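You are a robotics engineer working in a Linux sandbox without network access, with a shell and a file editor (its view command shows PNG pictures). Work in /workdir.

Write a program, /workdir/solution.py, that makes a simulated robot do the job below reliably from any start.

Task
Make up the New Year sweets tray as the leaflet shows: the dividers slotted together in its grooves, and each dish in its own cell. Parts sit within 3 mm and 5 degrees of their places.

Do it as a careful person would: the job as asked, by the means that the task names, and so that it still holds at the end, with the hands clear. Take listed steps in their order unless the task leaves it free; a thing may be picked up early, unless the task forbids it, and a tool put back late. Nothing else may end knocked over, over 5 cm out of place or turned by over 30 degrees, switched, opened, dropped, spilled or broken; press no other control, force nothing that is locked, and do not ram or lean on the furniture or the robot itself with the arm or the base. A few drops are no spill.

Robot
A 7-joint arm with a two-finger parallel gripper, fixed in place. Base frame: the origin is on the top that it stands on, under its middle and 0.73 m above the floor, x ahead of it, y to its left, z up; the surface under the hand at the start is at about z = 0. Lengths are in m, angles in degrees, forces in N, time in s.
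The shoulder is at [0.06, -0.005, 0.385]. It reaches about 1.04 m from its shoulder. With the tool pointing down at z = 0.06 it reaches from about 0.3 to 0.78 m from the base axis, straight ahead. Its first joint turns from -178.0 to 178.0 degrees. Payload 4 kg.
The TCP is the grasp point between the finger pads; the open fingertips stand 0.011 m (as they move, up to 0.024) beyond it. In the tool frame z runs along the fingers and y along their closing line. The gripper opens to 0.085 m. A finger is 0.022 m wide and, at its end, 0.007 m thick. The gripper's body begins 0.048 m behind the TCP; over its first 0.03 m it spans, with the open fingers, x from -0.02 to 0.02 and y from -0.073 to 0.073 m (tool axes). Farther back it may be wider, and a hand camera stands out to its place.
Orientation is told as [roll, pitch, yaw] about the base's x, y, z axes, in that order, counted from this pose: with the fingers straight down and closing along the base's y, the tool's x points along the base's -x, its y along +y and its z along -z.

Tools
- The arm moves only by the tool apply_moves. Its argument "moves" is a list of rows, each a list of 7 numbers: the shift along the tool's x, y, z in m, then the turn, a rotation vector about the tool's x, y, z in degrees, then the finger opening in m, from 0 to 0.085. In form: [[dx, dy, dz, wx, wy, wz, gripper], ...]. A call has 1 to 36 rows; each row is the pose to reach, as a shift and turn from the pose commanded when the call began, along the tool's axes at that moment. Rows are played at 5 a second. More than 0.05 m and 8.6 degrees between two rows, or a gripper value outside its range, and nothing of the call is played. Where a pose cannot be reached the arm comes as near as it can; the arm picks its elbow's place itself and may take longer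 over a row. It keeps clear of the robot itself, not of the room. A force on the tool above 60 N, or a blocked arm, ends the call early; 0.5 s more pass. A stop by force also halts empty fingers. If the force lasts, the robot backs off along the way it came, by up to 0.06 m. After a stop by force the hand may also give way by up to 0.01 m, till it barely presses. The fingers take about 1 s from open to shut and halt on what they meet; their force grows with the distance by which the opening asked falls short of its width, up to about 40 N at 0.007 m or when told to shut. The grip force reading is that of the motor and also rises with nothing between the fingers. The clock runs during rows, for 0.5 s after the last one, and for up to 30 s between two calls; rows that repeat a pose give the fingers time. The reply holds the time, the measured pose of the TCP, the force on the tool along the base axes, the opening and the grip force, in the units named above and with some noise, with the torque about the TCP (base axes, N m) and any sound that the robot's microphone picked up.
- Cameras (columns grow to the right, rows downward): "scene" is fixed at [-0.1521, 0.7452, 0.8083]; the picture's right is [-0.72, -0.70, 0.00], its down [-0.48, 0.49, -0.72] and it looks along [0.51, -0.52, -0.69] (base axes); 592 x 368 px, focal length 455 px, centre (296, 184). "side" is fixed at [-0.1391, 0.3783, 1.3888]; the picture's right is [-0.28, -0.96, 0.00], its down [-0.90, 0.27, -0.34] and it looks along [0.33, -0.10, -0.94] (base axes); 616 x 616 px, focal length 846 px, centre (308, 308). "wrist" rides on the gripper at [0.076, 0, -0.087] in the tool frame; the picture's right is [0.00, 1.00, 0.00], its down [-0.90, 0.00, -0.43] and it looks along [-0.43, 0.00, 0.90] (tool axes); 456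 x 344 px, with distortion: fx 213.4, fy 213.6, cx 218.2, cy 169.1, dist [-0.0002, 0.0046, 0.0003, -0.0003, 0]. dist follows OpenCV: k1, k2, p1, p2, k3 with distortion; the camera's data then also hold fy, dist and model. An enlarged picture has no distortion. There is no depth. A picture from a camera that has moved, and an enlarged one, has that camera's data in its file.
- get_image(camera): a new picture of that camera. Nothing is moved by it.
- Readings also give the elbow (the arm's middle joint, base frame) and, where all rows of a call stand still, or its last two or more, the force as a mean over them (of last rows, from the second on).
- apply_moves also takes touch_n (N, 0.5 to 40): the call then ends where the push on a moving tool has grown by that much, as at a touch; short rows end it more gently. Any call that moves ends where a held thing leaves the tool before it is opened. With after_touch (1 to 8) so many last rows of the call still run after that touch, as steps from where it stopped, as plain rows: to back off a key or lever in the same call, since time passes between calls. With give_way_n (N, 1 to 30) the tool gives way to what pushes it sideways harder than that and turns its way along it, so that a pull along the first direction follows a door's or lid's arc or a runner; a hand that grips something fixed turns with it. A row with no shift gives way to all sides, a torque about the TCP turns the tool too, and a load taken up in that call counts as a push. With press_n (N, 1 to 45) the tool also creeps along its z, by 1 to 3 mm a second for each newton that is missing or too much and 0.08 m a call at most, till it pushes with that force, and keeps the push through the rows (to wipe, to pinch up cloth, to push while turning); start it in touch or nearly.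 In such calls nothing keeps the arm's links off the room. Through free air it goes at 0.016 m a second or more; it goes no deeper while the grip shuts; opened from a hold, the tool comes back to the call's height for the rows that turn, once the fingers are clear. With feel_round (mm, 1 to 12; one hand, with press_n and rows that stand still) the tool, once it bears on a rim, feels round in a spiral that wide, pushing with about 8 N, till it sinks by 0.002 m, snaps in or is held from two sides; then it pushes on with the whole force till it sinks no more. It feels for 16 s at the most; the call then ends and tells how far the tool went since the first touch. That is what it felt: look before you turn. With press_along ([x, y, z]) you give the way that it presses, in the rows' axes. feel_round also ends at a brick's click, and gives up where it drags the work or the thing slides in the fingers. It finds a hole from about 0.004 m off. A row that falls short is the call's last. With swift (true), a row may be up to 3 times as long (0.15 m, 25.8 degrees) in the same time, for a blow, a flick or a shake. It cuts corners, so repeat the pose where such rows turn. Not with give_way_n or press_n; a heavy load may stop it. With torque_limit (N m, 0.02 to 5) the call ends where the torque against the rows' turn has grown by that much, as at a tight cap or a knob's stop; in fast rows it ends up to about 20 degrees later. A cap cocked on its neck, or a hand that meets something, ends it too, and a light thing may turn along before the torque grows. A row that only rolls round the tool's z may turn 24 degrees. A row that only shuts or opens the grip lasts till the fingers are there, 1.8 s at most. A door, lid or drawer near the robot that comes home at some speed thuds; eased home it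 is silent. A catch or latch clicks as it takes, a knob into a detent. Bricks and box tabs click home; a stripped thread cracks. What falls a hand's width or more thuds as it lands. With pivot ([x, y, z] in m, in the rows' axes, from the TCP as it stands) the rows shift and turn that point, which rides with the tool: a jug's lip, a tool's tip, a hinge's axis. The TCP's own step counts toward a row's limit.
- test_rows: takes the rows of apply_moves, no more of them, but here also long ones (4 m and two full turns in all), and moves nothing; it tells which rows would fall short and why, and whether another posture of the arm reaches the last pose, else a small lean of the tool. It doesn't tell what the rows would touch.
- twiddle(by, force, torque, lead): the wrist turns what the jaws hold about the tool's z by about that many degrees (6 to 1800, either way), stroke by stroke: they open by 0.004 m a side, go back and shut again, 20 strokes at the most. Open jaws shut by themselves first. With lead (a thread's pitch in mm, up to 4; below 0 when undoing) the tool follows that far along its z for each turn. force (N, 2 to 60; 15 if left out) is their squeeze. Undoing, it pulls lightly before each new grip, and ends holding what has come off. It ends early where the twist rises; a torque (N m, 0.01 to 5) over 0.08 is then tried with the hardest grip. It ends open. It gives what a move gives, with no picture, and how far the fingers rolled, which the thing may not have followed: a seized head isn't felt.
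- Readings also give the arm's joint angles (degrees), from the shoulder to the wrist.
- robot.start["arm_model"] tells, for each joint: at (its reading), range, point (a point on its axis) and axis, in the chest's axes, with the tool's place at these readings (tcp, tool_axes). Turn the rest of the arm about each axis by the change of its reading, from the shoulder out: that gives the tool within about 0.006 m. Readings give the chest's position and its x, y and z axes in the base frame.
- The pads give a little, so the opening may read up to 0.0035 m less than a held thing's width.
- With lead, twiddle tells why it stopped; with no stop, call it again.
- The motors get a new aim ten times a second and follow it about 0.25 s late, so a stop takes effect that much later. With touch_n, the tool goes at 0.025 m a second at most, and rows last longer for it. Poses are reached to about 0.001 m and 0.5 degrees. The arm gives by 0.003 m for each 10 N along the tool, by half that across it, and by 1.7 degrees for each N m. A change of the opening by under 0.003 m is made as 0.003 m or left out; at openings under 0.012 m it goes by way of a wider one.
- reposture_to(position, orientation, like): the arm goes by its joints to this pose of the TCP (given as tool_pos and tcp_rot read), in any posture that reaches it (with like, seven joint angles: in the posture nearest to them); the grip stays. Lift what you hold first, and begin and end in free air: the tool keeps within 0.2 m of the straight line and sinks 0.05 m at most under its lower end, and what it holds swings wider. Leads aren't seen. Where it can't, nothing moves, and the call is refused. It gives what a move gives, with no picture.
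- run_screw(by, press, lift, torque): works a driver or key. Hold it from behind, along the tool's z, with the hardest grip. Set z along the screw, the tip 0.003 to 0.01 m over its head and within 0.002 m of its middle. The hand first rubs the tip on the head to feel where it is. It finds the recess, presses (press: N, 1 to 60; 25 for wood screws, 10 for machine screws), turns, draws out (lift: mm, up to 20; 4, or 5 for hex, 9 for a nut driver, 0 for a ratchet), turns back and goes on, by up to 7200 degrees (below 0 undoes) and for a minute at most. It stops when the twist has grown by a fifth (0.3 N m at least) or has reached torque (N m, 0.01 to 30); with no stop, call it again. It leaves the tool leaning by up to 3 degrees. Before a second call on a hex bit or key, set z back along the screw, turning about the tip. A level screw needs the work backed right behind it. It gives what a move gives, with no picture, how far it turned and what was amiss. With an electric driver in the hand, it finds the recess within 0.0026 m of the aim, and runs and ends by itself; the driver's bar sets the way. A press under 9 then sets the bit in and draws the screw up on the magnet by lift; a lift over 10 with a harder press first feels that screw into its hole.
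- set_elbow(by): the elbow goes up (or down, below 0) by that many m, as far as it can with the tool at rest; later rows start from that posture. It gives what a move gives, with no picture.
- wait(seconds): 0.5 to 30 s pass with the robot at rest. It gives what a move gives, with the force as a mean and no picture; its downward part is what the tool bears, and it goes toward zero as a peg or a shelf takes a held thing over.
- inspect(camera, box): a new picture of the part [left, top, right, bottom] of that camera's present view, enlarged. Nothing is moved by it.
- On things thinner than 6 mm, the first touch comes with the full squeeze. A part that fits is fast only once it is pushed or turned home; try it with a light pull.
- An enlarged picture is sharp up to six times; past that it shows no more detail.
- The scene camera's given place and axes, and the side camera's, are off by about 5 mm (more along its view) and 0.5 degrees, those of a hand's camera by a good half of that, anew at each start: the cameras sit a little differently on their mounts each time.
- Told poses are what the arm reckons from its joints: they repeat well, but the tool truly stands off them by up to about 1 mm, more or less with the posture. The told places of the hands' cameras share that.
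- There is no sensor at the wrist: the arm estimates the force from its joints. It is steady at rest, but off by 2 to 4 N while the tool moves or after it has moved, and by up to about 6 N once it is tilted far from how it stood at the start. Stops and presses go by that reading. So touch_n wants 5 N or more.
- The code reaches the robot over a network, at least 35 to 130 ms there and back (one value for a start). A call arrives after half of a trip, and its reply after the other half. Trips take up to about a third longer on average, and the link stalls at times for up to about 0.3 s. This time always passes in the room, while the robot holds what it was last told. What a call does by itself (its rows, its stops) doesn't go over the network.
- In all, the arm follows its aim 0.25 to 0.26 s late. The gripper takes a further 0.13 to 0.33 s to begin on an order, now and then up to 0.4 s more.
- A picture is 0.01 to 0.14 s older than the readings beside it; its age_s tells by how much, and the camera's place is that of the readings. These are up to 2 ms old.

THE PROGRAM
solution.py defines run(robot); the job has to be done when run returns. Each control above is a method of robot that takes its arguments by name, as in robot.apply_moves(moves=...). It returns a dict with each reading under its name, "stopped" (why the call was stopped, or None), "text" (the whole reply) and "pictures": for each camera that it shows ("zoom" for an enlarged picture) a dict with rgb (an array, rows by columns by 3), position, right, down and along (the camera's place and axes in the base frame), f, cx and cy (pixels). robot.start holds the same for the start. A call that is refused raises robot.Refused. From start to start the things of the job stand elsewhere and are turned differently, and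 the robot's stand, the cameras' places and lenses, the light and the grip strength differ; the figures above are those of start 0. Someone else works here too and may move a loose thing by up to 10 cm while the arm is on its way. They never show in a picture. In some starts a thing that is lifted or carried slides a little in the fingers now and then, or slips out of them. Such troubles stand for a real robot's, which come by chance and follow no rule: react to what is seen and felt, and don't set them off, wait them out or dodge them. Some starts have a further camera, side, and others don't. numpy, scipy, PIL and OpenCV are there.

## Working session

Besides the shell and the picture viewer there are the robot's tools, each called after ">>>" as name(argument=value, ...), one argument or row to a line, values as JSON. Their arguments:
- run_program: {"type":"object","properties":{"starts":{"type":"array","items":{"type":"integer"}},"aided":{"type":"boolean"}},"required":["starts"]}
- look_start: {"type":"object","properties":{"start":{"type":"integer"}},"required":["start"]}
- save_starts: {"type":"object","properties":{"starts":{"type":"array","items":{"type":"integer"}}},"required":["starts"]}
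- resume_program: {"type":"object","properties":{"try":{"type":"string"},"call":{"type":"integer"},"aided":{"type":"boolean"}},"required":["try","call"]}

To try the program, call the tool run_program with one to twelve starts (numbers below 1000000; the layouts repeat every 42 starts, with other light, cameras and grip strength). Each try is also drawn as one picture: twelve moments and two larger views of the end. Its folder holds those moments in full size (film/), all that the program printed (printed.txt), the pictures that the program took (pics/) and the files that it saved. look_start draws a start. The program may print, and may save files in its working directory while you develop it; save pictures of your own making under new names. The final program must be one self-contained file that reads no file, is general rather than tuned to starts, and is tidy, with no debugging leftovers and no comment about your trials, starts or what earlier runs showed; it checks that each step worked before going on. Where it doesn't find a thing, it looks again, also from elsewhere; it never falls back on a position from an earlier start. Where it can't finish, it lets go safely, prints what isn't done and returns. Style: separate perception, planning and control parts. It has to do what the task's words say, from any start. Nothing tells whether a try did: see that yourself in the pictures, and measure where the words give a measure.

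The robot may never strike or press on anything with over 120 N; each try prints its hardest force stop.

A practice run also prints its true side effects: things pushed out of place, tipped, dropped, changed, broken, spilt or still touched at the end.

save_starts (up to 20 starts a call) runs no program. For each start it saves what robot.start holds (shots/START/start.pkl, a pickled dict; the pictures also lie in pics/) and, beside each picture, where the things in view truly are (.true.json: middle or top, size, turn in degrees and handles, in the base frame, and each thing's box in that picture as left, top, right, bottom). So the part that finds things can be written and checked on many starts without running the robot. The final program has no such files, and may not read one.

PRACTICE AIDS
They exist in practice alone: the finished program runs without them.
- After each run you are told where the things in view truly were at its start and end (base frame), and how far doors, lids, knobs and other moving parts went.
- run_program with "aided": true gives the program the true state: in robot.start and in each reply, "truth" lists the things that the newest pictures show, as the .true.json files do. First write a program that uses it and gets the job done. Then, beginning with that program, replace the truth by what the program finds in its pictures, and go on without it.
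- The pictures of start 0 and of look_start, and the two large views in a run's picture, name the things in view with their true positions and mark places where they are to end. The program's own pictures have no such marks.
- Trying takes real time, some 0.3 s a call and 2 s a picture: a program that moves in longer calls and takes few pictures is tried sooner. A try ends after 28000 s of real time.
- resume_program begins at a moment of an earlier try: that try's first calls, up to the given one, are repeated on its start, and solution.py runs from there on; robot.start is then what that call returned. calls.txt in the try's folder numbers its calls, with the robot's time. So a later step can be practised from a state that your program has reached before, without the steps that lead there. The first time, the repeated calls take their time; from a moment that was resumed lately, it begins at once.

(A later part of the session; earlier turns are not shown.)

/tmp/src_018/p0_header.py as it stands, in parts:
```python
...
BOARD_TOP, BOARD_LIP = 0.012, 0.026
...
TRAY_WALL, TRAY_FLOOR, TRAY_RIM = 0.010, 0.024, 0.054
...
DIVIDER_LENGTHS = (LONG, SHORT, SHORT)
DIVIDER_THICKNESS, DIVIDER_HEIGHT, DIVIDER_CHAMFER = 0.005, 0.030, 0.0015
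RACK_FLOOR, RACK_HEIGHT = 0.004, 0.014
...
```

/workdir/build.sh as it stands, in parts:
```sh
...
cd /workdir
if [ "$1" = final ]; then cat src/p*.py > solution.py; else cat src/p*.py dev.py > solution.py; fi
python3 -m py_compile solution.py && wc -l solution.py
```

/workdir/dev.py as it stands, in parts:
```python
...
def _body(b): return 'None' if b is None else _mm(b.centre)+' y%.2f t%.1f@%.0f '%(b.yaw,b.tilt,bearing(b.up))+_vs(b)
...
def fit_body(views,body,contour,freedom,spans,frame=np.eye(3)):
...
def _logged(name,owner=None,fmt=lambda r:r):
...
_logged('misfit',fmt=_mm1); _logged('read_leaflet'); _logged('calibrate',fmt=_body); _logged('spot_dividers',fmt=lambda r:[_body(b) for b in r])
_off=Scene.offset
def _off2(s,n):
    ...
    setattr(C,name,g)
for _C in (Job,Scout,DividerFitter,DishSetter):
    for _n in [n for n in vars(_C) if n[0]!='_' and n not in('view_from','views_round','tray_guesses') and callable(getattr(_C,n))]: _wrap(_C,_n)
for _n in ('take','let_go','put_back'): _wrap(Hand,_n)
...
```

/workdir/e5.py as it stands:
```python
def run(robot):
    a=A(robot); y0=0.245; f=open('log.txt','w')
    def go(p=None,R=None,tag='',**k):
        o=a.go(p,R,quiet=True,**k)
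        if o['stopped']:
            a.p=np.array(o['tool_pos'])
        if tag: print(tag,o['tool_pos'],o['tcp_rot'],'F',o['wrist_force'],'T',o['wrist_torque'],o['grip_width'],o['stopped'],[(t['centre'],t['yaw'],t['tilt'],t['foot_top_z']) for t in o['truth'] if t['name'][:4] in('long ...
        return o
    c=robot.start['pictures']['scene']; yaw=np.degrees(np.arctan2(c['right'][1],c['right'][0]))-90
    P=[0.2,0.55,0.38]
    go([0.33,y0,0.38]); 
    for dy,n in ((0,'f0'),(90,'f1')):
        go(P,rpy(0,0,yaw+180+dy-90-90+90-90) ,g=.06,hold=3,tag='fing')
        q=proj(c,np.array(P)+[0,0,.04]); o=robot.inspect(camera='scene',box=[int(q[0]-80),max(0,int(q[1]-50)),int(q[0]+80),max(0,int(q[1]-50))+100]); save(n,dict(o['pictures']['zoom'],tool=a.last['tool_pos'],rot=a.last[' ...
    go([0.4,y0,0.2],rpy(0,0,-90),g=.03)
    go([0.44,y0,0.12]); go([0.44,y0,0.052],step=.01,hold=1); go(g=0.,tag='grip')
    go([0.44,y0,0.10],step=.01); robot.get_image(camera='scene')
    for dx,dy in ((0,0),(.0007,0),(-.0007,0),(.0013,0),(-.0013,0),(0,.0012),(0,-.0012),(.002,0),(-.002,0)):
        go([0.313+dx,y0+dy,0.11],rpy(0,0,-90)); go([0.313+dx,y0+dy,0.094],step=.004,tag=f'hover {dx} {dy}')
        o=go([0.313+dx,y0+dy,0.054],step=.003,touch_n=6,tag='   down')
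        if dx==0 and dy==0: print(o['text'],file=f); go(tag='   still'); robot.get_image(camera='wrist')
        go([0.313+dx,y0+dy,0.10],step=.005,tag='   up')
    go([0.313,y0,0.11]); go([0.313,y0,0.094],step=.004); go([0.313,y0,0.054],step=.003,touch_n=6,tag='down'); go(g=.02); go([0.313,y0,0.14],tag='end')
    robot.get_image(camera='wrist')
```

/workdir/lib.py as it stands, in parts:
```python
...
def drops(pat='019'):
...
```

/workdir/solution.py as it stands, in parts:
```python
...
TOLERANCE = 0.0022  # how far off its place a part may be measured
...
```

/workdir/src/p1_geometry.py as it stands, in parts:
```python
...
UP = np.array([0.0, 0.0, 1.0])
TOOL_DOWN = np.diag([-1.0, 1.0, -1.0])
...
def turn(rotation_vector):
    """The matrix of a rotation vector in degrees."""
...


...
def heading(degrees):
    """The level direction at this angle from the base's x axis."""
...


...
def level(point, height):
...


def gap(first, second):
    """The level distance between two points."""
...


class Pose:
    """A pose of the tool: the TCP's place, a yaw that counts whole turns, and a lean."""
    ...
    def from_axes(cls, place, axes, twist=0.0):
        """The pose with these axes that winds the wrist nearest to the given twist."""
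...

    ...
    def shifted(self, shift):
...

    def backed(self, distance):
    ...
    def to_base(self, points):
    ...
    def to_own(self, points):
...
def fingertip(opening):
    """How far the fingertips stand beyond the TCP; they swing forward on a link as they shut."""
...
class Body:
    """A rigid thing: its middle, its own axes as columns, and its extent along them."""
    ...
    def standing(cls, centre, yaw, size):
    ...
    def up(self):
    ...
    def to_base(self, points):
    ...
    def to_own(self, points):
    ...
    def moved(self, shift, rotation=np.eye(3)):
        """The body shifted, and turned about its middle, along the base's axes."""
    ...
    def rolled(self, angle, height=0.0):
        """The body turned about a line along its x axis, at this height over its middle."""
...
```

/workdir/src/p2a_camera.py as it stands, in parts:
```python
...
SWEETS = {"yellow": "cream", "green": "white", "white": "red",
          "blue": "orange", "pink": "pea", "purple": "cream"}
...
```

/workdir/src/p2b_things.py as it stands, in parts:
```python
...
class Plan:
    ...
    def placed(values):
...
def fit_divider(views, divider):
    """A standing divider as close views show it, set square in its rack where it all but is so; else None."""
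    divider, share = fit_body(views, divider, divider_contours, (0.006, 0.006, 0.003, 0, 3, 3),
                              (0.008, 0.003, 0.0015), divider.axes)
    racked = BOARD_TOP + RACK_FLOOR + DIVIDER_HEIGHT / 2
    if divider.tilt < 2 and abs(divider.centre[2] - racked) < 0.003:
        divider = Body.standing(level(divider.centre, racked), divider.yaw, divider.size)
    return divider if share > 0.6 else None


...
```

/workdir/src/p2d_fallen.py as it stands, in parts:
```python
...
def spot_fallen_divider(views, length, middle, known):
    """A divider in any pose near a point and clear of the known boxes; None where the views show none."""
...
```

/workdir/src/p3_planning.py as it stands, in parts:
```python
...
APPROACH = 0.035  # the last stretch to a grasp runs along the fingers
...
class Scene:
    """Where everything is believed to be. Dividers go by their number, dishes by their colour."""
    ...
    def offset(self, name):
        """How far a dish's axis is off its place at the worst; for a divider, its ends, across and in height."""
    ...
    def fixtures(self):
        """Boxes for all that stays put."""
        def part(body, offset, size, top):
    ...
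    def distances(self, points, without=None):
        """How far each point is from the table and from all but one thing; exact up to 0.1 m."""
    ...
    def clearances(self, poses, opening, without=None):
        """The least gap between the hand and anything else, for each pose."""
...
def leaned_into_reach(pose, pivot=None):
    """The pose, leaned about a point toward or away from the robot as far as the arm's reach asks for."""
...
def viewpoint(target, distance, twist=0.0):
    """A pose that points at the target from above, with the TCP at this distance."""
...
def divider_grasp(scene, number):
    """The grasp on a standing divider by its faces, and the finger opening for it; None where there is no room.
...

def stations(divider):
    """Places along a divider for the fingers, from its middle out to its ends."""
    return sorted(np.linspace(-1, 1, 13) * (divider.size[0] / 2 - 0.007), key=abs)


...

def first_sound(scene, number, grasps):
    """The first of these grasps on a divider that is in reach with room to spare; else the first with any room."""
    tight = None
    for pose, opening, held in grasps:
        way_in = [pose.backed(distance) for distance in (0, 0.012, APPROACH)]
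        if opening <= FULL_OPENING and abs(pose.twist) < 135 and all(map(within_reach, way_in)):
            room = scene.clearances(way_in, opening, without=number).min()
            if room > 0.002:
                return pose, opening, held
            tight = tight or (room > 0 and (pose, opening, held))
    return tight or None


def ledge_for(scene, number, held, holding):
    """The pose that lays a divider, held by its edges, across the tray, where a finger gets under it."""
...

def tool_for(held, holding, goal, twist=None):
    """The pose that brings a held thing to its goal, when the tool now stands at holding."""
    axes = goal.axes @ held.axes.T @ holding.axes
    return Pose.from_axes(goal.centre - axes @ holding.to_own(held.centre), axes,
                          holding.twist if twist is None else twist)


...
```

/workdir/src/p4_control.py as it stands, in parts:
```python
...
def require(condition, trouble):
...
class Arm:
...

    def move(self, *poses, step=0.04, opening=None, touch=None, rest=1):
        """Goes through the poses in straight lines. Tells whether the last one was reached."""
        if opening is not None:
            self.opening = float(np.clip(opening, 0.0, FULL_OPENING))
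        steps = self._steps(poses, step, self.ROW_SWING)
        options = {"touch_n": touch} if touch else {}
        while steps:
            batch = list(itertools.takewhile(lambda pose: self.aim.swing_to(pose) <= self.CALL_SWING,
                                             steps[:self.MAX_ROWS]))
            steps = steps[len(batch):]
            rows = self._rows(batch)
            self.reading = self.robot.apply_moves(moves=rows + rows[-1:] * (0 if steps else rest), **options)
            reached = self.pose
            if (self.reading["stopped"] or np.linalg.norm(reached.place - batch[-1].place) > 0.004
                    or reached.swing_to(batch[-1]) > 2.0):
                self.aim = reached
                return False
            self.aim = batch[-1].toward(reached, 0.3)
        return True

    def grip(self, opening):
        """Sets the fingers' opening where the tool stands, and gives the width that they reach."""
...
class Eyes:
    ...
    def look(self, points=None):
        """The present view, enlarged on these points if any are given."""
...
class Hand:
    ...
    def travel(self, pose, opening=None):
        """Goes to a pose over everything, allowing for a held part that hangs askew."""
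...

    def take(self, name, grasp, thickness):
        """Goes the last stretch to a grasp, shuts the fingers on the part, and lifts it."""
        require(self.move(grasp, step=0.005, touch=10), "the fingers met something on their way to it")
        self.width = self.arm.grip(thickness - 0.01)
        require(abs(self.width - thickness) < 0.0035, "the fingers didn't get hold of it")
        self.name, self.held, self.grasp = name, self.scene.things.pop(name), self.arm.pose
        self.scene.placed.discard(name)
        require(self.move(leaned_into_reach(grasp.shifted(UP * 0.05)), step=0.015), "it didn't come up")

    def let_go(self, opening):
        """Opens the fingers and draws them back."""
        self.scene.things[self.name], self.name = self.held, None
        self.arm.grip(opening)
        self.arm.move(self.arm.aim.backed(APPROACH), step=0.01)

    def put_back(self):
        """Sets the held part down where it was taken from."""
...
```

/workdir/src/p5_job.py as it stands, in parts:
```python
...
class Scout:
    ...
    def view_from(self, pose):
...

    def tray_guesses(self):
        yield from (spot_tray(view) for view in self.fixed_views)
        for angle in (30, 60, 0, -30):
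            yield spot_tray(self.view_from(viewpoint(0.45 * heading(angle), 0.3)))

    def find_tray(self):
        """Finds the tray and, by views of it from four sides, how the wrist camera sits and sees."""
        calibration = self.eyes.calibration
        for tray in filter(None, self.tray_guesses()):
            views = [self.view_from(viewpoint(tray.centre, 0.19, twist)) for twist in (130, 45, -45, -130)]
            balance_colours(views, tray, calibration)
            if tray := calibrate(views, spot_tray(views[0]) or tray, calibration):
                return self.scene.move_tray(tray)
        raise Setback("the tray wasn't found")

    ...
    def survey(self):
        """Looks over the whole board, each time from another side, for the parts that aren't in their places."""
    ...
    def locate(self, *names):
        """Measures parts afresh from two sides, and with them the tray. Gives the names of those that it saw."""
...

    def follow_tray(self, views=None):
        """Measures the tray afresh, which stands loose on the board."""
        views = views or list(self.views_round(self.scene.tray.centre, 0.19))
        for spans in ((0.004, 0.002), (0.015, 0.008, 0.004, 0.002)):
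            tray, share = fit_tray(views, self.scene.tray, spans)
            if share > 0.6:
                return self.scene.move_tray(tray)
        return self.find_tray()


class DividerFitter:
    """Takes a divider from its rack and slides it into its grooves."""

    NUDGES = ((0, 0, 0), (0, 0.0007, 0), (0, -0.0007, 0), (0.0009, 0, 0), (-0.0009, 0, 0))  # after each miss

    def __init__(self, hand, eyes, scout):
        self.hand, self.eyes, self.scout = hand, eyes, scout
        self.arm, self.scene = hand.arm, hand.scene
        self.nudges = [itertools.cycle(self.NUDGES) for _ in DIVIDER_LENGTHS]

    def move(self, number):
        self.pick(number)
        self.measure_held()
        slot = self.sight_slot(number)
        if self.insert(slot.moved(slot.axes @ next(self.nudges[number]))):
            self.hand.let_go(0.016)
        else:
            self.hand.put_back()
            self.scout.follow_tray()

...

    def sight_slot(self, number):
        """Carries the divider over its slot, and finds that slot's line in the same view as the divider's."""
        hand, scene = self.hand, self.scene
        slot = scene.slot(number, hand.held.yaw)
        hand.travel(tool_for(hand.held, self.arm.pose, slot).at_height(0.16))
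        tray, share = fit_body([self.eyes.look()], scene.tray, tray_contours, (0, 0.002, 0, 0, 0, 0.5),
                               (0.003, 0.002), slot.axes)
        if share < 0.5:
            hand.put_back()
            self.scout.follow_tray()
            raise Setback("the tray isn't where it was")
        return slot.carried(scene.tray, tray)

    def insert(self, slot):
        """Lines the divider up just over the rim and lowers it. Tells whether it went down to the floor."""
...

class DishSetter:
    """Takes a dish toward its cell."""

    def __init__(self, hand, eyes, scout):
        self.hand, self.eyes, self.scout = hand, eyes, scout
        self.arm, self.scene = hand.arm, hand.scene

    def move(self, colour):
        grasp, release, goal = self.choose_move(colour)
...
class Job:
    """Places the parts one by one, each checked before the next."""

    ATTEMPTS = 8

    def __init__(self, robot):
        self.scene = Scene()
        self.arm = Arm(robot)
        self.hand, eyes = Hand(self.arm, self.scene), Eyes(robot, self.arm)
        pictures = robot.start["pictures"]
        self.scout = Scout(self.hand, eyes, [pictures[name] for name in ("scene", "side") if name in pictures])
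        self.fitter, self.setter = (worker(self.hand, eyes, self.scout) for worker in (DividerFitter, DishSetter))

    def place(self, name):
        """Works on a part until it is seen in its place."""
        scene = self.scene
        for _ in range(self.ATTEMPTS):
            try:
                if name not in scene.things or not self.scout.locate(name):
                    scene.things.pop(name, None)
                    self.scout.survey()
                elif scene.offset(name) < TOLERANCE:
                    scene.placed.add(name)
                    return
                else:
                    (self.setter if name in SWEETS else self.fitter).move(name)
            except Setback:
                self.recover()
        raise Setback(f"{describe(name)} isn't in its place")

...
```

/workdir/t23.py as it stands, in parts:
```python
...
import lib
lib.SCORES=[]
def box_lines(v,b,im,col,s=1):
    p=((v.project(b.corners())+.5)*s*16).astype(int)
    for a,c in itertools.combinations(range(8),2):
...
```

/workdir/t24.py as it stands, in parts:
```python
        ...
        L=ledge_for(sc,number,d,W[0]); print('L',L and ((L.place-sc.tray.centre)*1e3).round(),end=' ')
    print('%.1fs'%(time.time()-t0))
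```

```bash
cd /workdir && python3 - <<'E'
def sub(f,a,b,cnt=1):
    s=open(f).read(); assert s.count(a)>=1,(f,a); open(f,'w').write(s.replace(a,b,cnt))
def cut(f,a,b,new=''):
    s=open(f).read(); i=s.index(a); j=s.index(b,i) if b else len(s); open(f,'w').write(s[:i]+new+s[j:])
cut('src/p3_planning.py','def stations(','def first_sound(','''def finger_places(divider, slants):
    """Ways to put the fingers on a divider, best first: how far along it, at what slant, and which way round."""
    stations = sorted(np.linspace(-1, 1, 13) * (divider.size[0] / 2 - 0.007), key=abs)
    return [(station, turn(UP * 180 * half_turns) @ turn((0, slant, 0)) @ TOOL_DOWN)
            for slant, station, half_turns in itertools.product(slants, stations, (0, 1))]


def face_grasps(divider):
    """Grasps on the faces of a divider in any pose, best first, as (pose, opening, the divider once it is held).

    One that lies is scooped up: the lower finger carries its top edge along till it is square to the fingers.
    """
    roll, side = abs(divider.roll), np.sign(divider.roll)
    for lean in [roll] * (roll < 55) + [lean for lean in (50, 55, 45, 35, 25) if 0 < roll - lean <= 45]:
        held, sweep = divider.rolled(side * (lean - roll), DIVIDER_HEIGHT / 2), 0.0
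        if lean < roll:
            sweep = (divider.centre[2] - held.centre[2] + 0.002) * 2 / np.sin(np.radians(lean))
            held = held.moved(sweep * side * held.axes[:, 1])
        for (station, axes), spare in itertools.product(finger_places(divider, (0, 15, -15)), (0.014, 0.007)):
            opening = round(2 * sweep + DIVIDER_THICKNESS + spare, 3)
            tips = held.to_base((station, 0, DIVIDER_HEIGHT / 2 - 0.016))
            pose = Pose.from_axes(tips, held.axes @ axes).backed(fingertip(opening))
            yield pose, opening, held.moved((fingertip(DIVIDER_THICKNESS) - fingertip(opening)) * pose.axes[:, 2])


def edge_grasps(divider):
    """Grasps on the long edges of a lying divider, with the fingertips halfway down them, as face_grasps gives."""
    flat = divider.rolled(-90 * np.sign(divider.roll))
    if flat.tilt < 40:
        for (station, axes), spare in itertools.product(finger_places(divider, (0, 10, -10)), (0.012, 0.007)):
            opening = DIVIDER_HEIGHT + spare
            pose = Pose.from_axes(divider.to_base((station, 0, 0)), flat.axes @ axes)
            yield pose.backed(fingertip(opening)), opening, divider


''')
sub('src/p3_planning.py','''def tool_for(''','''def drag_for(scene, number):
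    """Where the shut fingertips press on a divider that can't be taken, and the shift that drags it into the open."""
    divider = scene.things[number]
    edges = divider.to_base(np.array(list(itertools.product(np.linspace(-1, 1, 25), (-1, 1), (-1, 1))))
                            * divider.size / 2)
    snug = min(scene.distances(edges, without=number).min(), 0) - 0.002
    for distance, angle in itertools.product((0.018, 0.035, 0.055, 0.08), (90, -90, 0, 180)):
        shift = distance * heading(divider.yaw + angle)
        path = edges + np.linspace(0, 1, 8)[:, None, None] * shift
        grasps = itertools.chain(edge_grasps(divider.moved(shift)), face_grasps(divider.moved(shift)))
        if scene.distances(path, without=number).min() < snug or not first_sound(scene, number, grasps):
            continue
        for share, yaw in itertools.product((0, -0.2, 0.2, -0.4, 0.4), range(0, 360, 90)):
            for height in sorted((0, -0.008, 0.008), key=lambda height: -height * divider.up @ (shift + UP * 0.1)):
                spot = divider.to_base((share * divider.size[0], 0, height))
                top = spot[2] + abs(divider.up[2]) * (DIVIDER_HEIGHT / 2 - abs(height)) + DIVIDER_THICKNESS / 2
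                pose = Pose.from_axes(level(spot, top + fingertip(0)), turn(UP * (divider.yaw + yaw)) @ TOOL_DOWN)
                ends = [pose, pose.shifted(shift)]
                if all(map(within_reach, ends)) and scene.clearances(ends, 0.0, without=number).min() > 0.002:
                    return pose, shift
    return None


def tool_for(''')
sub('src/p4_control.py','def move(self, *poses, step=0.04, opening=None, touch=None, rest=1):\n        """Goes through the poses in straight lines. Tells whether the last one was reached."""',
 'def move(self, *poses, step=0.04, opening=None, rest=1, **options):\n        """Goes through the poses in straight lines, with options of apply_moves. Tells whether it got there."""')
sub('src/p4_control.py','''        options = {"touch_n": touch} if touch else {}\n''','')
import glob
for f in glob.glob('src/p*.py'):
    s=open(f).read(); open(f,'w').write(s.replace(' touch=',' touch_n='))
cut('src/p4_control.py','    def take(','    def let_go(','''    def take(self, name, grasp, thickness):
        """Goes the last stretch to a grasp, and lifts the part."""
        require(self.move(grasp, step=0.005, touch_n=10), "the fingers met something on their way to it")
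        self.lift(name, thickness)

    def lift(self, name, thickness):
        """Shuts the fingers on a part and lifts it."""
        self.width = self.arm.grip(thickness - 0.01)
        require(abs(self.width - thickness) < 0.0035, "the fingers didn't get hold of it")
        self.name, self.held, self.grasp = name, self.scene.things.pop(name), self.arm.pose
        self.scene.placed.discard(name)
        require(self.move(leaned_into_reach(self.arm.aim.shifted(UP * 0.05)), step=0.015), "it didn't come up")

''')
sub('src/p2b_things.py','''    racked = BOARD_TOP + RACK_FLOOR + DIVIDER_HEIGHT / 2
    if divider.tilt < 2 and abs(divider.centre[2] - racked) < 0.003:
        divider = Body.standing(level(divider.centre, racked), divider.yaw, divider.size)
''','''    racked = BOARD_TOP + RACK_FLOOR + DIVIDER_HEIGHT / 2
    if divider.tilt < 2 and abs(divider.centre[2] - racked) < 0.0025:
        divider = Body.standing(level(divider.centre, racked), divider.yaw, divider.size)
''')
sub('src/p5_job.py','''    def follow_tray(''','''    def search_divider(self, number):
        """Looks from all sides for a divider that has fallen, first where it was last seen."""
        scene = self.scene
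        last = scene.things.pop(number, scene.berths[number])
        for point in (last.centre, *scene.tray.to_base([(0.05, across, 0) for across in (0, -0.22, 0.22)])):
            middle = level(point, TRAY_FLOOR)
            views = self.views_all_round(middle, 0.165)
            if gap(middle, scene.tray.centre) < 0.12:
                self.follow_tray(views)
            known = scene.fixtures() + [thing for name, thing in scene.things.items() if name not in SWEETS]
            if divider := spot_fallen_divider(views, DIVIDER_LENGTHS[number], middle, known):
                scene.things[number] = divider
                return

    def find(self, name):
        """Measures a part where it was last seen, or else searches for it. Tells whether it was found."""
        scene = self.scene

        def measured():
            return (name in scene.things and (name in SWEETS or abs(scene.things[name].roll) < 5)
                    and bool(self.locate(name)))

        if measured():
            return True
        if name in scene.berths:
            self.search_divider(name)
            return measured() or name in scene.things
        scene.things.pop(name, None)
        self.survey()
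        return measured()

    def follow_tray(''')
sub('src/p5_job.py','''    def tray_guesses(''','''    def views_all_round(self, middle, distance):
        twists = (130, 45, -45, -130)[::1 if self.hand.arm.pose.twist > 0 else -1]
        return [self.view_from(viewpoint(middle, distance, twist)) for twist in twists]

    def tray_guesses(''')
sub('src/p5_job.py','views = [self.view_from(viewpoint(tray.centre, 0.19, twist)) for twist in (130, 45, -45, -130)]','views = self.views_all_round(tray.centre, 0.19)')
cut('src/p5_job.py','    def move(self, number):\n        self.pick(number)','    def sight_slot(','''    def can_take(self, number):
        return self.scene.things[number].tilt < 2 and divider_grasp(self.scene, number) is not None

    def move(self, number):
        self.pick(number)
        require(measure_held_divider(self.hand, self.eyes), "it can't be made out in the fingers")
        slot = self.sight_slot(number)
        if self.insert(slot.moved(slot.axes @ next(self.nudges[number]))):
            self.hand.let_go(0.016)
        else:
            self.hand.put_back()
            self.scout.follow_tray()

    def pick(self, number):
        scene, divider = self.scene, self.scene.things[number]
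        grasp, opening = divider_grasp(scene, number)
        self.hand.travel(grasp.backed(APPROACH), opening=opening)
        seen, share = fit_body([self.eyes.look()], divider, divider_contours, (0, 0.003, 0, 0, 0, 2),
                               (0.004, 0.002), divider.axes)
        require(share > 0.5, "it isn't where it was")
        scene.things[number] = seen
        if number not in self.taken:
            scene.berths[number] = seen
            self.taken.add(number)
        self.hand.take(number, grasp.shifted(seen.centre - divider.centre), DIVIDER_THICKNESS)

''')
sub('src/p5_job.py','''for _ in DIVIDER_LENGTHS]
''','''for _ in DIVIDER_LENGTHS]
        self.taken = set()
''')
sub('src/p5_job.py','''class DividerFitter:''','''def measure_held_divider(hand, eyes):
    """Finds the line on which the pads hold a divider, while the pale board is behind it. Tells whether it could."""
    held, view = hand.held, eyes.look(hand.arm.pose.to_base([(0.02, 0, 0.006), (0.09, 0, 0.006)]))
    seen, share = fit_body([view], held, divider_contours, (0, 0.002, 0, 0, 0, 1), (0.003, 0.001), held.axes)
    if share > 0.4:
        hand.held = seen
    return share > 0.4


class DividerFitter:''')
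sub('src/p5_job.py','''class DishSetter:''','''class DividerRescuer:
    """Gets a fallen divider a step back toward its rack.

    It is stood in the rack if its faces can be grasped. Else it is taken by its edges and laid across the tray,
    where they can. Where there is no room for that either, it is first dragged into the open.
    """

    def __init__(self, hand, eyes):
        self.hand, self.eyes = hand, eyes
        self.arm, self.scene = hand.arm, hand.scene

    def move(self, number):
        divider = self.scene.things[number]
        if grasp := first_sound(self.scene, number, face_grasps(divider)):
            self.stand_in_rack(number, *grasp)
        elif grasp := first_sound(self.scene, number, edge_grasps(divider)):
            self.lay_across_tray(number, *grasp)
        else:
            self.drag(number)

    def stand_in_rack(self, number, grasp, opening, held):
        hand, berth = self.hand, self.scene.berths[number]
        hand.travel(grasp.backed(APPROACH), opening=opening)
        self.scene.things[number] = held
        hand.take(number, grasp, DIVIDER_THICKNESS)
        berth = min(berth, berth.moved(0, turn(UP * 180)),
                    key=lambda goal: abs(tool_for(hand.held, self.arm.pose, goal, twist=0.0).twist))
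        hand.travel(tool_for(hand.held, self.arm.pose, berth, twist=0.0).shifted(UP * 0.05))
        measure_held_divider(hand, self.eyes)
        release = tool_for(hand.held, self.arm.pose, berth)
        hand.move(release.shifted(UP * 0.025), step=0.01)
        hand.move(release.shifted(UP * -0.008), step=0.003, touch_n=7)
        hand.let_go(0.016)

    def lay_across_tray(self, number, grasp, opening, divider):
        hand, arm = self.hand, self.arm
        hand.travel(grasp.backed(APPROACH), opening=opening)
        hand.move(grasp.backed(0.008), step=0.005, touch_n=10)
        if not hand.move(grasp.backed(-0.008), step=0.002, touch_n=6):
            hand.move(arm.aim.backed(0.002))
        hand.lift(number, DIVIDER_HEIGHT)
        release = ledge_for(self.scene, number, hand.held, arm.pose)
        require(release, "there is no place to lay it")
        hand.travel(release.shifted(UP * 0.03))
        hand.move(release.shifted(UP * -0.003), step=0.003, touch_n=6)
        hand.let_go(DIVIDER_HEIGHT + 0.01)

    def drag(self, number):
        hand, arm = self.hand, self.arm
        plan = drag_for(self.scene, number)
        require(plan, "there is no room to take it")
        pose, shift = plan
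        hand.travel(pose.backed(0.02), opening=0.0)
        hand.move(pose.backed(-0.02), step=0.003, touch_n=6)
        hand.move(arm.aim.shifted(shift), step=0.004, press_n=8)
        hand.move(arm.aim.backed(APPROACH), step=0.01)
        self.scene.things[number] = self.scene.things[number].moved(shift)


class DishSetter:''')
sub('src/p5_job.py','''for worker in (DividerFitter, DishSetter))
''','''for worker in (DividerFitter, DishSetter))
        self.rescuer = DividerRescuer(self.hand, eyes)
''')
cut('src/p5_job.py','                if name not in scene.things or not self.scout.locate(name):','            except Setback:','''                if not self.scout.find(name):
                    continue
                if scene.offset(name) < TOLERANCE:
                    scene.placed.add(name)
                    return
                if name in SWEETS:
                    self.setter.move(name)
                else:
                    (self.fitter if self.fitter.can_take(name) else self.rescuer).move(name)
''')
sub('src/p5_job.py','ATTEMPTS = 8','ATTEMPTS = 14')
sub('dev.py','for _C in (Job,Scout,DividerFitter,DishSetter):','for _C in (Job,Scout,DividerFitter,DividerRescuer,DishSetter):')
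sub('dev.py',"'view_from','views_round',","'view_from','views_round','views_all_round','can_take','find',")
sub('dev.py',"_off=Scene.offset","""SCORES=[]
_logged('spot_fallen_divider',fmt=lambda b:'s%.2f '%SCORES[-1]+_body(b)+(' roll%.0f'%b.roll if b else ''))
_off=Scene.offset""")
sub('t24.py',"    print('%.1fs'","    if not(F or W):\n        D=drag_for(sc,number); print('D',D and (d.to_own(D[0].place)*1e3).round(),D and (D[1]*1e3).round(),end=' ')\n    print('%.1fs'")
E
./build.sh; python3 t24.py 019 | grep -v std
```

```text
1985 solution.py
0 0 roll90  F st-110 tilt49 tw-10 op79 room5.0 W st0 tilt9 tw61 op42 room18.6 L [ 0. -0. 46.] 0.1s
0 2 roll0  F st-6 tilt3 tw-15 op19 room4.1 W None 0.0s
1 0 roll90  F st-3 tilt52 tw7 op80 room6.2 W st0 tilt1 tw49 op42 room4.7 L [ 0.  0. 46.] 0.1s
1 2 roll90  F None W None D [-0. 27. -8.] [ -0. -18.   0.] 3.0s
2 0 roll121  F None W None D None None 1.4s
2 1 roll90  F None W st0 tilt0 tw-16 op42 room16.3 L [37.  0. 46.] 1.3s
3 1 roll-0  F st-23 tilt13 tw-45 op19 room31.9 W None 0.0s
6 0 roll-0  F st-0 tilt8 tw33 op19 room28.7 W None 0.0s
6 1 roll90  F None W st-0 tilt12 tw-69 op42 room18.6 L [37.  0. 46.] 0.8s
8 1 roll90  F st-35 tilt51 tw-63 op72 room2.8 W st-58 tilt12 tw-32 op42 room2.5 L [-20.  -0.  46.] 0.1s
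8 0 roll-90  F None W None D [ -0. -27.  -8.] [18. -0.  0.] 0.7s
9 0 roll90  F None W None D None None 7.0s
9 1 roll0  F st-57 tilt0 tw-20 op19 room2.0 W None 0.1s
12 1 roll90  F st-46 tilt52 tw-122 op77 room3.7 W st-11 tilt19 tw-134 op37 room2.4 L [49.  0. 47.] 0.2s
12 2 roll-90  F None W st-0 tilt15 tw-57 op42 room19.6 L [37.  0. 46.] 0.2s
```

```bash
cd /workdir && python3 - <<'E'
def sub(f,a,b,cnt=1):
    s=open(f).read(); assert s.count(a)>=1,(f,a); open(f,'w').write(s.replace(a,b,cnt))
def cut(f,a,b,new=''):
    s=open(f).read(); i=s.index(a); j=s.index(b,i) if b else len(s); open(f,'w').write(s[:i]+new+s[j:])
cut('src/p3_planning.py','    flat = divider.rolled(-90','def first_sound','''    for askew in (0, 9, -9):
        flat = divider.rolled(askew - 90 * np.sign(divider.roll))
        for (station, axes), spare in itertools.product(finger_places(divider, (0, 10, -10)), (0.012, 0.007)):
            opening = DIVIDER_HEIGHT + spare
            pose = Pose.from_axes(divider.to_base((station, 0, 0)), flat.axes @ axes).backed(fingertip(opening))
            if pose.tilt < 45:
                yield pose, opening, divider.rolled(askew)


''')
sub('src/p5_job.py','''        hand.lift(number, DIVIDER_HEIGHT)''','''        self.scene.things[number] = held
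        hand.lift(number, DIVIDER_HEIGHT)''')
sub('src/p5_job.py','def lay_across_tray(self, number, grasp, opening, divider)','def lay_across_tray(self, number, grasp, opening, held)')
E
python3 t24.py 019 | grep -E '^(1 2|2 0|8 0|9 0)'; cat > t25.py <<'E'
from lib import *
res=pickle.load(open('/tmp/res019.pkl','rb'))
for r,number,last,ns,sc,T in drops('019'):
    if (r.name[9:],number) not in(('2',0),('9',0)): continue
    d=divider=Body(*res[r.name,number]); sc.things[number]=d; print(d.centre,d.roll,sc.leaflet.centre,sc.board.centre,sc.tray.centre)
    edges = divider.to_base(np.array(list(itertools.product(np.linspace(-1, 1, 25), (-1, 1), (-1, 1))))* divider.size / 2)
    print('now',sc.distances(edges, without=number).min()*1e3)
    for distance, angle in itertools.product((0.018, 0.035, 0.055, 0.08), ( 0, 180)):
        shift = distance * heading(divider.yaw + angle); path = edges + np.linspace(0, 1, 8)[:, None, None] * shift
        print(shift*1e3,'%.1f'%(sc.distances(path, without=number).min()*1e3),bool(first_sound(sc,number,edge_grasps(d.moved(shift)))))
E
python3 t25.py
```

```text
1 2 roll90  F None W None D [-0. 27. -8.] [ -0. -18.   0.] 3.8s
2 0 roll121  F None W None D [ -0.  26. -24.] [ 0. 35.  0.] 3.0s
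8 0 roll-90  F None W st-0 tilt9 tw-122 op37 room0.1 L [ 0. -4. 46.] 1.9s
9 0 roll90  F None W None D None None 17.0s
[0.41 0.3  0.02] 120.84624560642074 [0.58 0.29 0.13] [0.32 0.3  0.01] [0.31 0.3  0.03]
now -2.3992146505109213
[ -0. -18.   0.] -2.4 False
[ 0. 18.  0.] -2.4 False
[ -0.01 -35.     0.  ] -2.4 False
[ 0.01 35.    0.  ] -2.4 True
[ -0.01 -55.     0.  ] -2.4 False
[ 0.01 55.    0.  ] -12.0 True
[ -0.01 -80.     0.  ] -2.4 False
[ 0.01 80.    0.  ] -19.4 False
[0.48 0.24 0.02] 90.0 [0.58 0.25 0.13] [0.32 0.25 0.01] [0.31 0.25 0.03]
now 2.2590002298061695
[ -0.03 -18.     0.  ] 2.3 False
[ 0.03 18.    0.  ] 2.1 False
[ -0.05 -35.     0.  ] 2.3 False
[ 0.05 35.    0.  ] 2.0 False
[ -0.08 -55.     0.  ] 2.3 False
[ 0.08 55.    0.  ] 1.9 False
[ -0.11 -80.     0.  ] 2.3 False
[ 0.11 80.    0.  ] 1.7 False
```

```bash
cd /workdir && ls && wc -l src/*.py dev.py && cat build.sh && cat src/p0_header.py src/p1_geometry.py
```

```text
__pycache__
base.py
build.sh
dev.py
dumptruth.py
e1.py
e2.py
e3.py
e4.py
e5.py
e6.py
ev.py
lg.sh
lib.py
mont.py
pics
probe.py
runs
shots
sm.sh
solution.py
src
start0
t1.py
t10.py
t11.py
t12.py
t13.py
t14.py
t15.py
t16.py
t17.py
t18.py
t19.py
t2.py
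t20.py
t21.py
t22.py
t23.py
t24.py
t25.py
t3.py
t4.py
t5.py
t6.py
t7.py
t8.py
t9.py
t9b.py
tr.py
v
x_drop.py
   42 src/p0_header.py
  203 src/p1_geometry.py
  264 src/p2a_camera.py
  221 src/p2b_things.py
  106 src/p2c_dishes.py
  139 src/p2d_fallen.py
  337 src/p3_planning.py
  186 src/p4_control.py
  388 src/p5_job.py
  101 dev.py
 1987 total
#!/bin/sh
cd /workdir
if [ "$1" = final ]; then cat src/p*.py > solution.py; else cat src/p*.py dev.py > solution.py; fi
python3 -m py_compile solution.py && wc -l solution.py
"""Makes up the New Year sweets tray as its leaflet shows."""

import itertools
from contextlib import suppress
from dataclasses import dataclass, field
from functools import lru_cache, partial

import cv2
import numpy as np
from scipy import ndimage
from scipy.optimize import least_squares, linear_sum_assignment
from scipy.spatial.transform import Rotation

# The robot (m, degrees).
SHOULDER = np.array([0.06, 0.0, 0.385])
UPPER_ARM, FOREARM, TOOL_LENGTH = 0.421, 0.314, 0.31
MID_TWIST = -178.0  # the tool's yaw, counted from the arm's bearing, with the last joint centred
FULL_OPENING = 0.085
NEAREST_WRIST, FARTHEST_WRIST = 0.252, 0.715  # from the shoulder
CAMERA_PLACE = np.array([0.076, 0.0, -0.087])

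TOLERANCE = 0.0022  # how far off its place a part may be measured

# The kit (m). Heights count from the table.
BOARD_SIZE = np.array([0.32, 0.86])
BOARD_TOP, BOARD_LIP = 0.012, 0.021
TRAY_SIZE = np.array([0.165, 0.24])
TRAY_WALL, TRAY_FLOOR, TRAY_RIM = 0.010, 0.024, 0.054
CELL_PITCH = 0.075
CELLS = CELL_PITCH * np.array([(x, y, 0) for x in (0.5, -0.5) for y in (1, 0, -1)])  # far row first, from the left
LONG, SHORT = 0.227, 0.152
DIVIDER_LENGTHS = (LONG, SHORT, SHORT)
DIVIDER_THICKNESS, DIVIDER_HEIGHT, DIVIDER_CHAMFER = 0.005, 0.030, 0.0015
RACK_FLOOR, RACK_HEIGHT = 0.004, 0.014
RACK_BLOCKS = {LONG: (0.082, 0.016, 0.036), SHORT: (0.05, 0.016, 0.06)}  # from the middle, along, across
DISH_RADIUS, DISH_HEIGHT, DISH_WALL = 0.028, 0.044, 0.002
DISH_PROFILE = ((0.028, 0.022), (0.0273, -0.014), (0.022, -0.022))  # radius at height over the middle
LEAFLET_SIZE, LEAFLET_SLOPE = np.array([0.323, 0.42, 0.01]), 55.0
PANEL_SIZE = np.array([0.094, 0.139])  # the leaflet's drawing of the tray from above
PANEL_PLACE = np.array([-0.093, -0.126, 0.0])  # from the leaflet's middle: up its slope, and to the left


# ----------------------------------------------------------------------------
# Geometry
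# ----------------------------------------------------------------------------

UP = np.array([0.0, 0.0, 1.0])
TOOL_DOWN = np.diag([-1.0, 1.0, -1.0])


def unit(vector):
    vector = np.asarray(vector, float)
    return vector / np.maximum(np.linalg.norm(vector, axis=-1, keepdims=True), 1e-12)


def turn(rotation_vector):
    """The matrix of a rotation vector in degrees."""
    return Rotation.from_rotvec(rotation_vector, degrees=True).as_matrix()


def turn_between(start, end):
    """The shortest rotation vector, in degrees, that takes one direction to another."""
    axis = np.cross(start, end)
    angle = np.degrees(np.arctan2(np.linalg.norm(axis), np.dot(start, end)))
    return unit(axis) * angle


def angle_between(start, end):
    return float(np.linalg.norm(turn_between(start, end)))


def heading(degrees):
    """The level direction at this angle from the base's x axis."""
    return np.array([np.cos(np.radians(degrees)), np.sin(np.radians(degrees)), 0.0])


def bearing(vector):
    """The angle of a vector about the vertical, in degrees."""
    return float(np.degrees(np.arctan2(vector[1], vector[0])))


def wrapped(angle, about=0.0, period=360.0):
    """The equivalent of an angle that lies nearest to another."""
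    return about + (angle - about + period / 2) % period - period / 2


def level(point, height):
    return np.array([point[0], point[1], height])


def gap(first, second):
    """The level distance between two points."""
    return float(np.hypot(first[0] - second[0], first[1] - second[1]))


class Pose:
    """A pose of the tool: the TCP's place, a yaw that counts whole turns, and a lean."""

    def __init__(self, place, yaw, lean=(0.0, 0.0, 0.0)):
        self.place = np.array(place, float)
        self.yaw = float(yaw)
        self.lean = np.array(lean, float)
        self.axes = turn(self.lean) @ turn(UP * self.yaw) @ TOOL_DOWN

    @classmethod
    def from_axes(cls, place, axes, twist=0.0):
        """The pose with these axes that winds the wrist nearest to the given twist."""
        lean = turn_between(-UP, axes[:, 2])
        pose = cls(place, bearing((turn(-lean) @ axes @ TOOL_DOWN)[:, 0]), lean)
        return cls(place, pose.yaw - pose.twist + wrapped(pose.twist, twist), lean)

    @property
    def tilt(self):
        return float(np.linalg.norm(self.lean))

    @property
    def reach(self):
        """The way from the shoulder to the wrist."""
        return self.place - TOOL_LENGTH * self.axes[:, 2] - SHOULDER

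    @property
    def twist(self):
        """About how far the wrist's joints are wound from their middle."""
        return self.yaw - bearing(self.reach) - MID_TWIST

    def at(self, place):
        return Pose(place, self.yaw, self.lean)

    def shifted(self, shift):
        return self.at(self.place + shift)

    def backed(self, distance):
        return self.shifted(-distance * self.axes[:, 2])

    def at_height(self, height):
        return self.at(level(self.place, height))

    def toward(self, other, share):
        return Pose(self.place + share * (other.place - self.place),
                    self.yaw + share * (other.yaw - self.yaw),
                    self.lean + share * (other.lean - self.lean))

    def swing_to(self, other):
        """A bound on the angle that the tool turns through on the way to another pose."""
        return abs(other.yaw - self.yaw) + float(np.linalg.norm(other.lean - self.lean))

    def to_base(self, points):
        return self.place + np.asarray(points) @ self.axes.T

    def to_own(self, points):
        return (np.asarray(points) - self.place) @ self.axes


def fingertip(opening):
    """How far the fingertips stand beyond the TCP; they swing forward on a link as they shut."""
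    return 0.011 + np.sqrt(0.0572 ** 2 - (opening / 2 - 0.0053) ** 2) - 0.0434


@dataclass
class Body:
    """A rigid thing: its middle, its own axes as columns, and its extent along them."""
    centre: np.ndarray
    axes: np.ndarray
    size: np.ndarray

    @classmethod
    def standing(cls, centre, yaw, size):
        return cls(np.array(centre, float), turn(UP * yaw), np.array(size, float))

    @property
    def yaw(self):
        return bearing(self.axes[:, 0])

    @property
    def up(self):
        return self.axes[:, 2]

    @property
    def tilt(self):
        return angle_between(self.up, UP)

    @property
    def roll(self):
        """How far the body is turned about its own x axis from standing."""
        return float(np.degrees(np.arctan2(self.axes[2, 1], self.axes[2, 2])))

    def to_base(self, points):
        return self.centre + np.asarray(points) @ self.axes.T

    def to_own(self, points):
        return (np.asarray(points) - self.centre) @ self.axes

    def corners(self, margin=0.0):
        return self.to_base(np.array(list(itertools.product((-1, 1), repeat=3))) * (self.size / 2 + margin))

    def moved(self, shift, rotation=np.eye(3)):
        """The body shifted, and turned about its middle, along the base's axes."""
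        return Body(self.centre + shift, rotation @ self.axes, self.size)

    def rolled(self, angle, height=0.0):
        """The body turned about a line along its x axis, at this height over its middle."""
        axes = self.axes @ turn((angle, 0, 0))
        return Body(self.centre + height * (self.up - axes[:, 2]), axes, self.size)

    def carried(self, start, end):
        """Where the body goes when the tool or the body that bears it moves from one pose to another."""
        return Body(end.to_base(start.to_own(self.centre)), end.axes @ start.axes.T @ self.axes, self.size)

    def box_distance(self, points):
        beyond = np.abs(self.to_own(points)) - self.size / 2
        return np.linalg.norm(np.maximum(beyond, 0), axis=-1) + np.minimum(beyond.max(axis=-1), 0)

    def cylinder_distance(self, points):
        own = self.to_own(points)
        beyond = np.stack([np.hypot(own[..., 0], own[..., 1]), np.abs(own[..., 2])], axis=-1) - self.size[1:] / 2
        return np.linalg.norm(np.maximum(beyond, 0), axis=-1) + np.minimum(beyond.max(axis=-1), 0)


def dish_at(centre, up=UP):
    """A dish with its mouth facing along up."""
    return Body(np.array(centre, float), turn(turn_between(UP, unit(up))),
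                np.array([2 * DISH_RADIUS, 2 * DISH_RADIUS, DISH_HEIGHT]))


def circle(radius, height, count=48):
    angles = np.arange(count) * 2 * np.pi / count
    return np.stack([radius * np.cos(angles), radius * np.sin(angles), np.full(count, height)], axis=1)


def hand_parts(opening):
    """The gripper as tapered blocks in the tool frame, each an array of 2 x 2 x 2 corners."""
    half, tip = opening / 2, fingertip(opening)

    def block(half_width, front, back):
        return np.array([[[(x, y, z) for x in (-half_width, half_width)] for y in (inner, outer)]
                         for inner, outer, z in (front, back)])

    finger = [block(0.011, (half, half + 0.007, tip), (half, half + 0.007, tip - 0.038)),
              block(0.008, (half, half + 0.0135, tip - 0.005), (half, half + 0.0145, tip - 0.040)),
              block(0.0195, (half, half + 0.016, tip - 0.037), (0.004, 0.024, -0.075)),
              block(0.014, (half + 0.01, half + 0.034, tip - 0.043), (0.02, 0.073, -0.075))]
    palm = block(0.018, (-0.02, 0.02, -0.052), (-0.045, 0.045, -0.078))
    return finger + [part * [1, -1, 1] for part in finger] + [palm]
```

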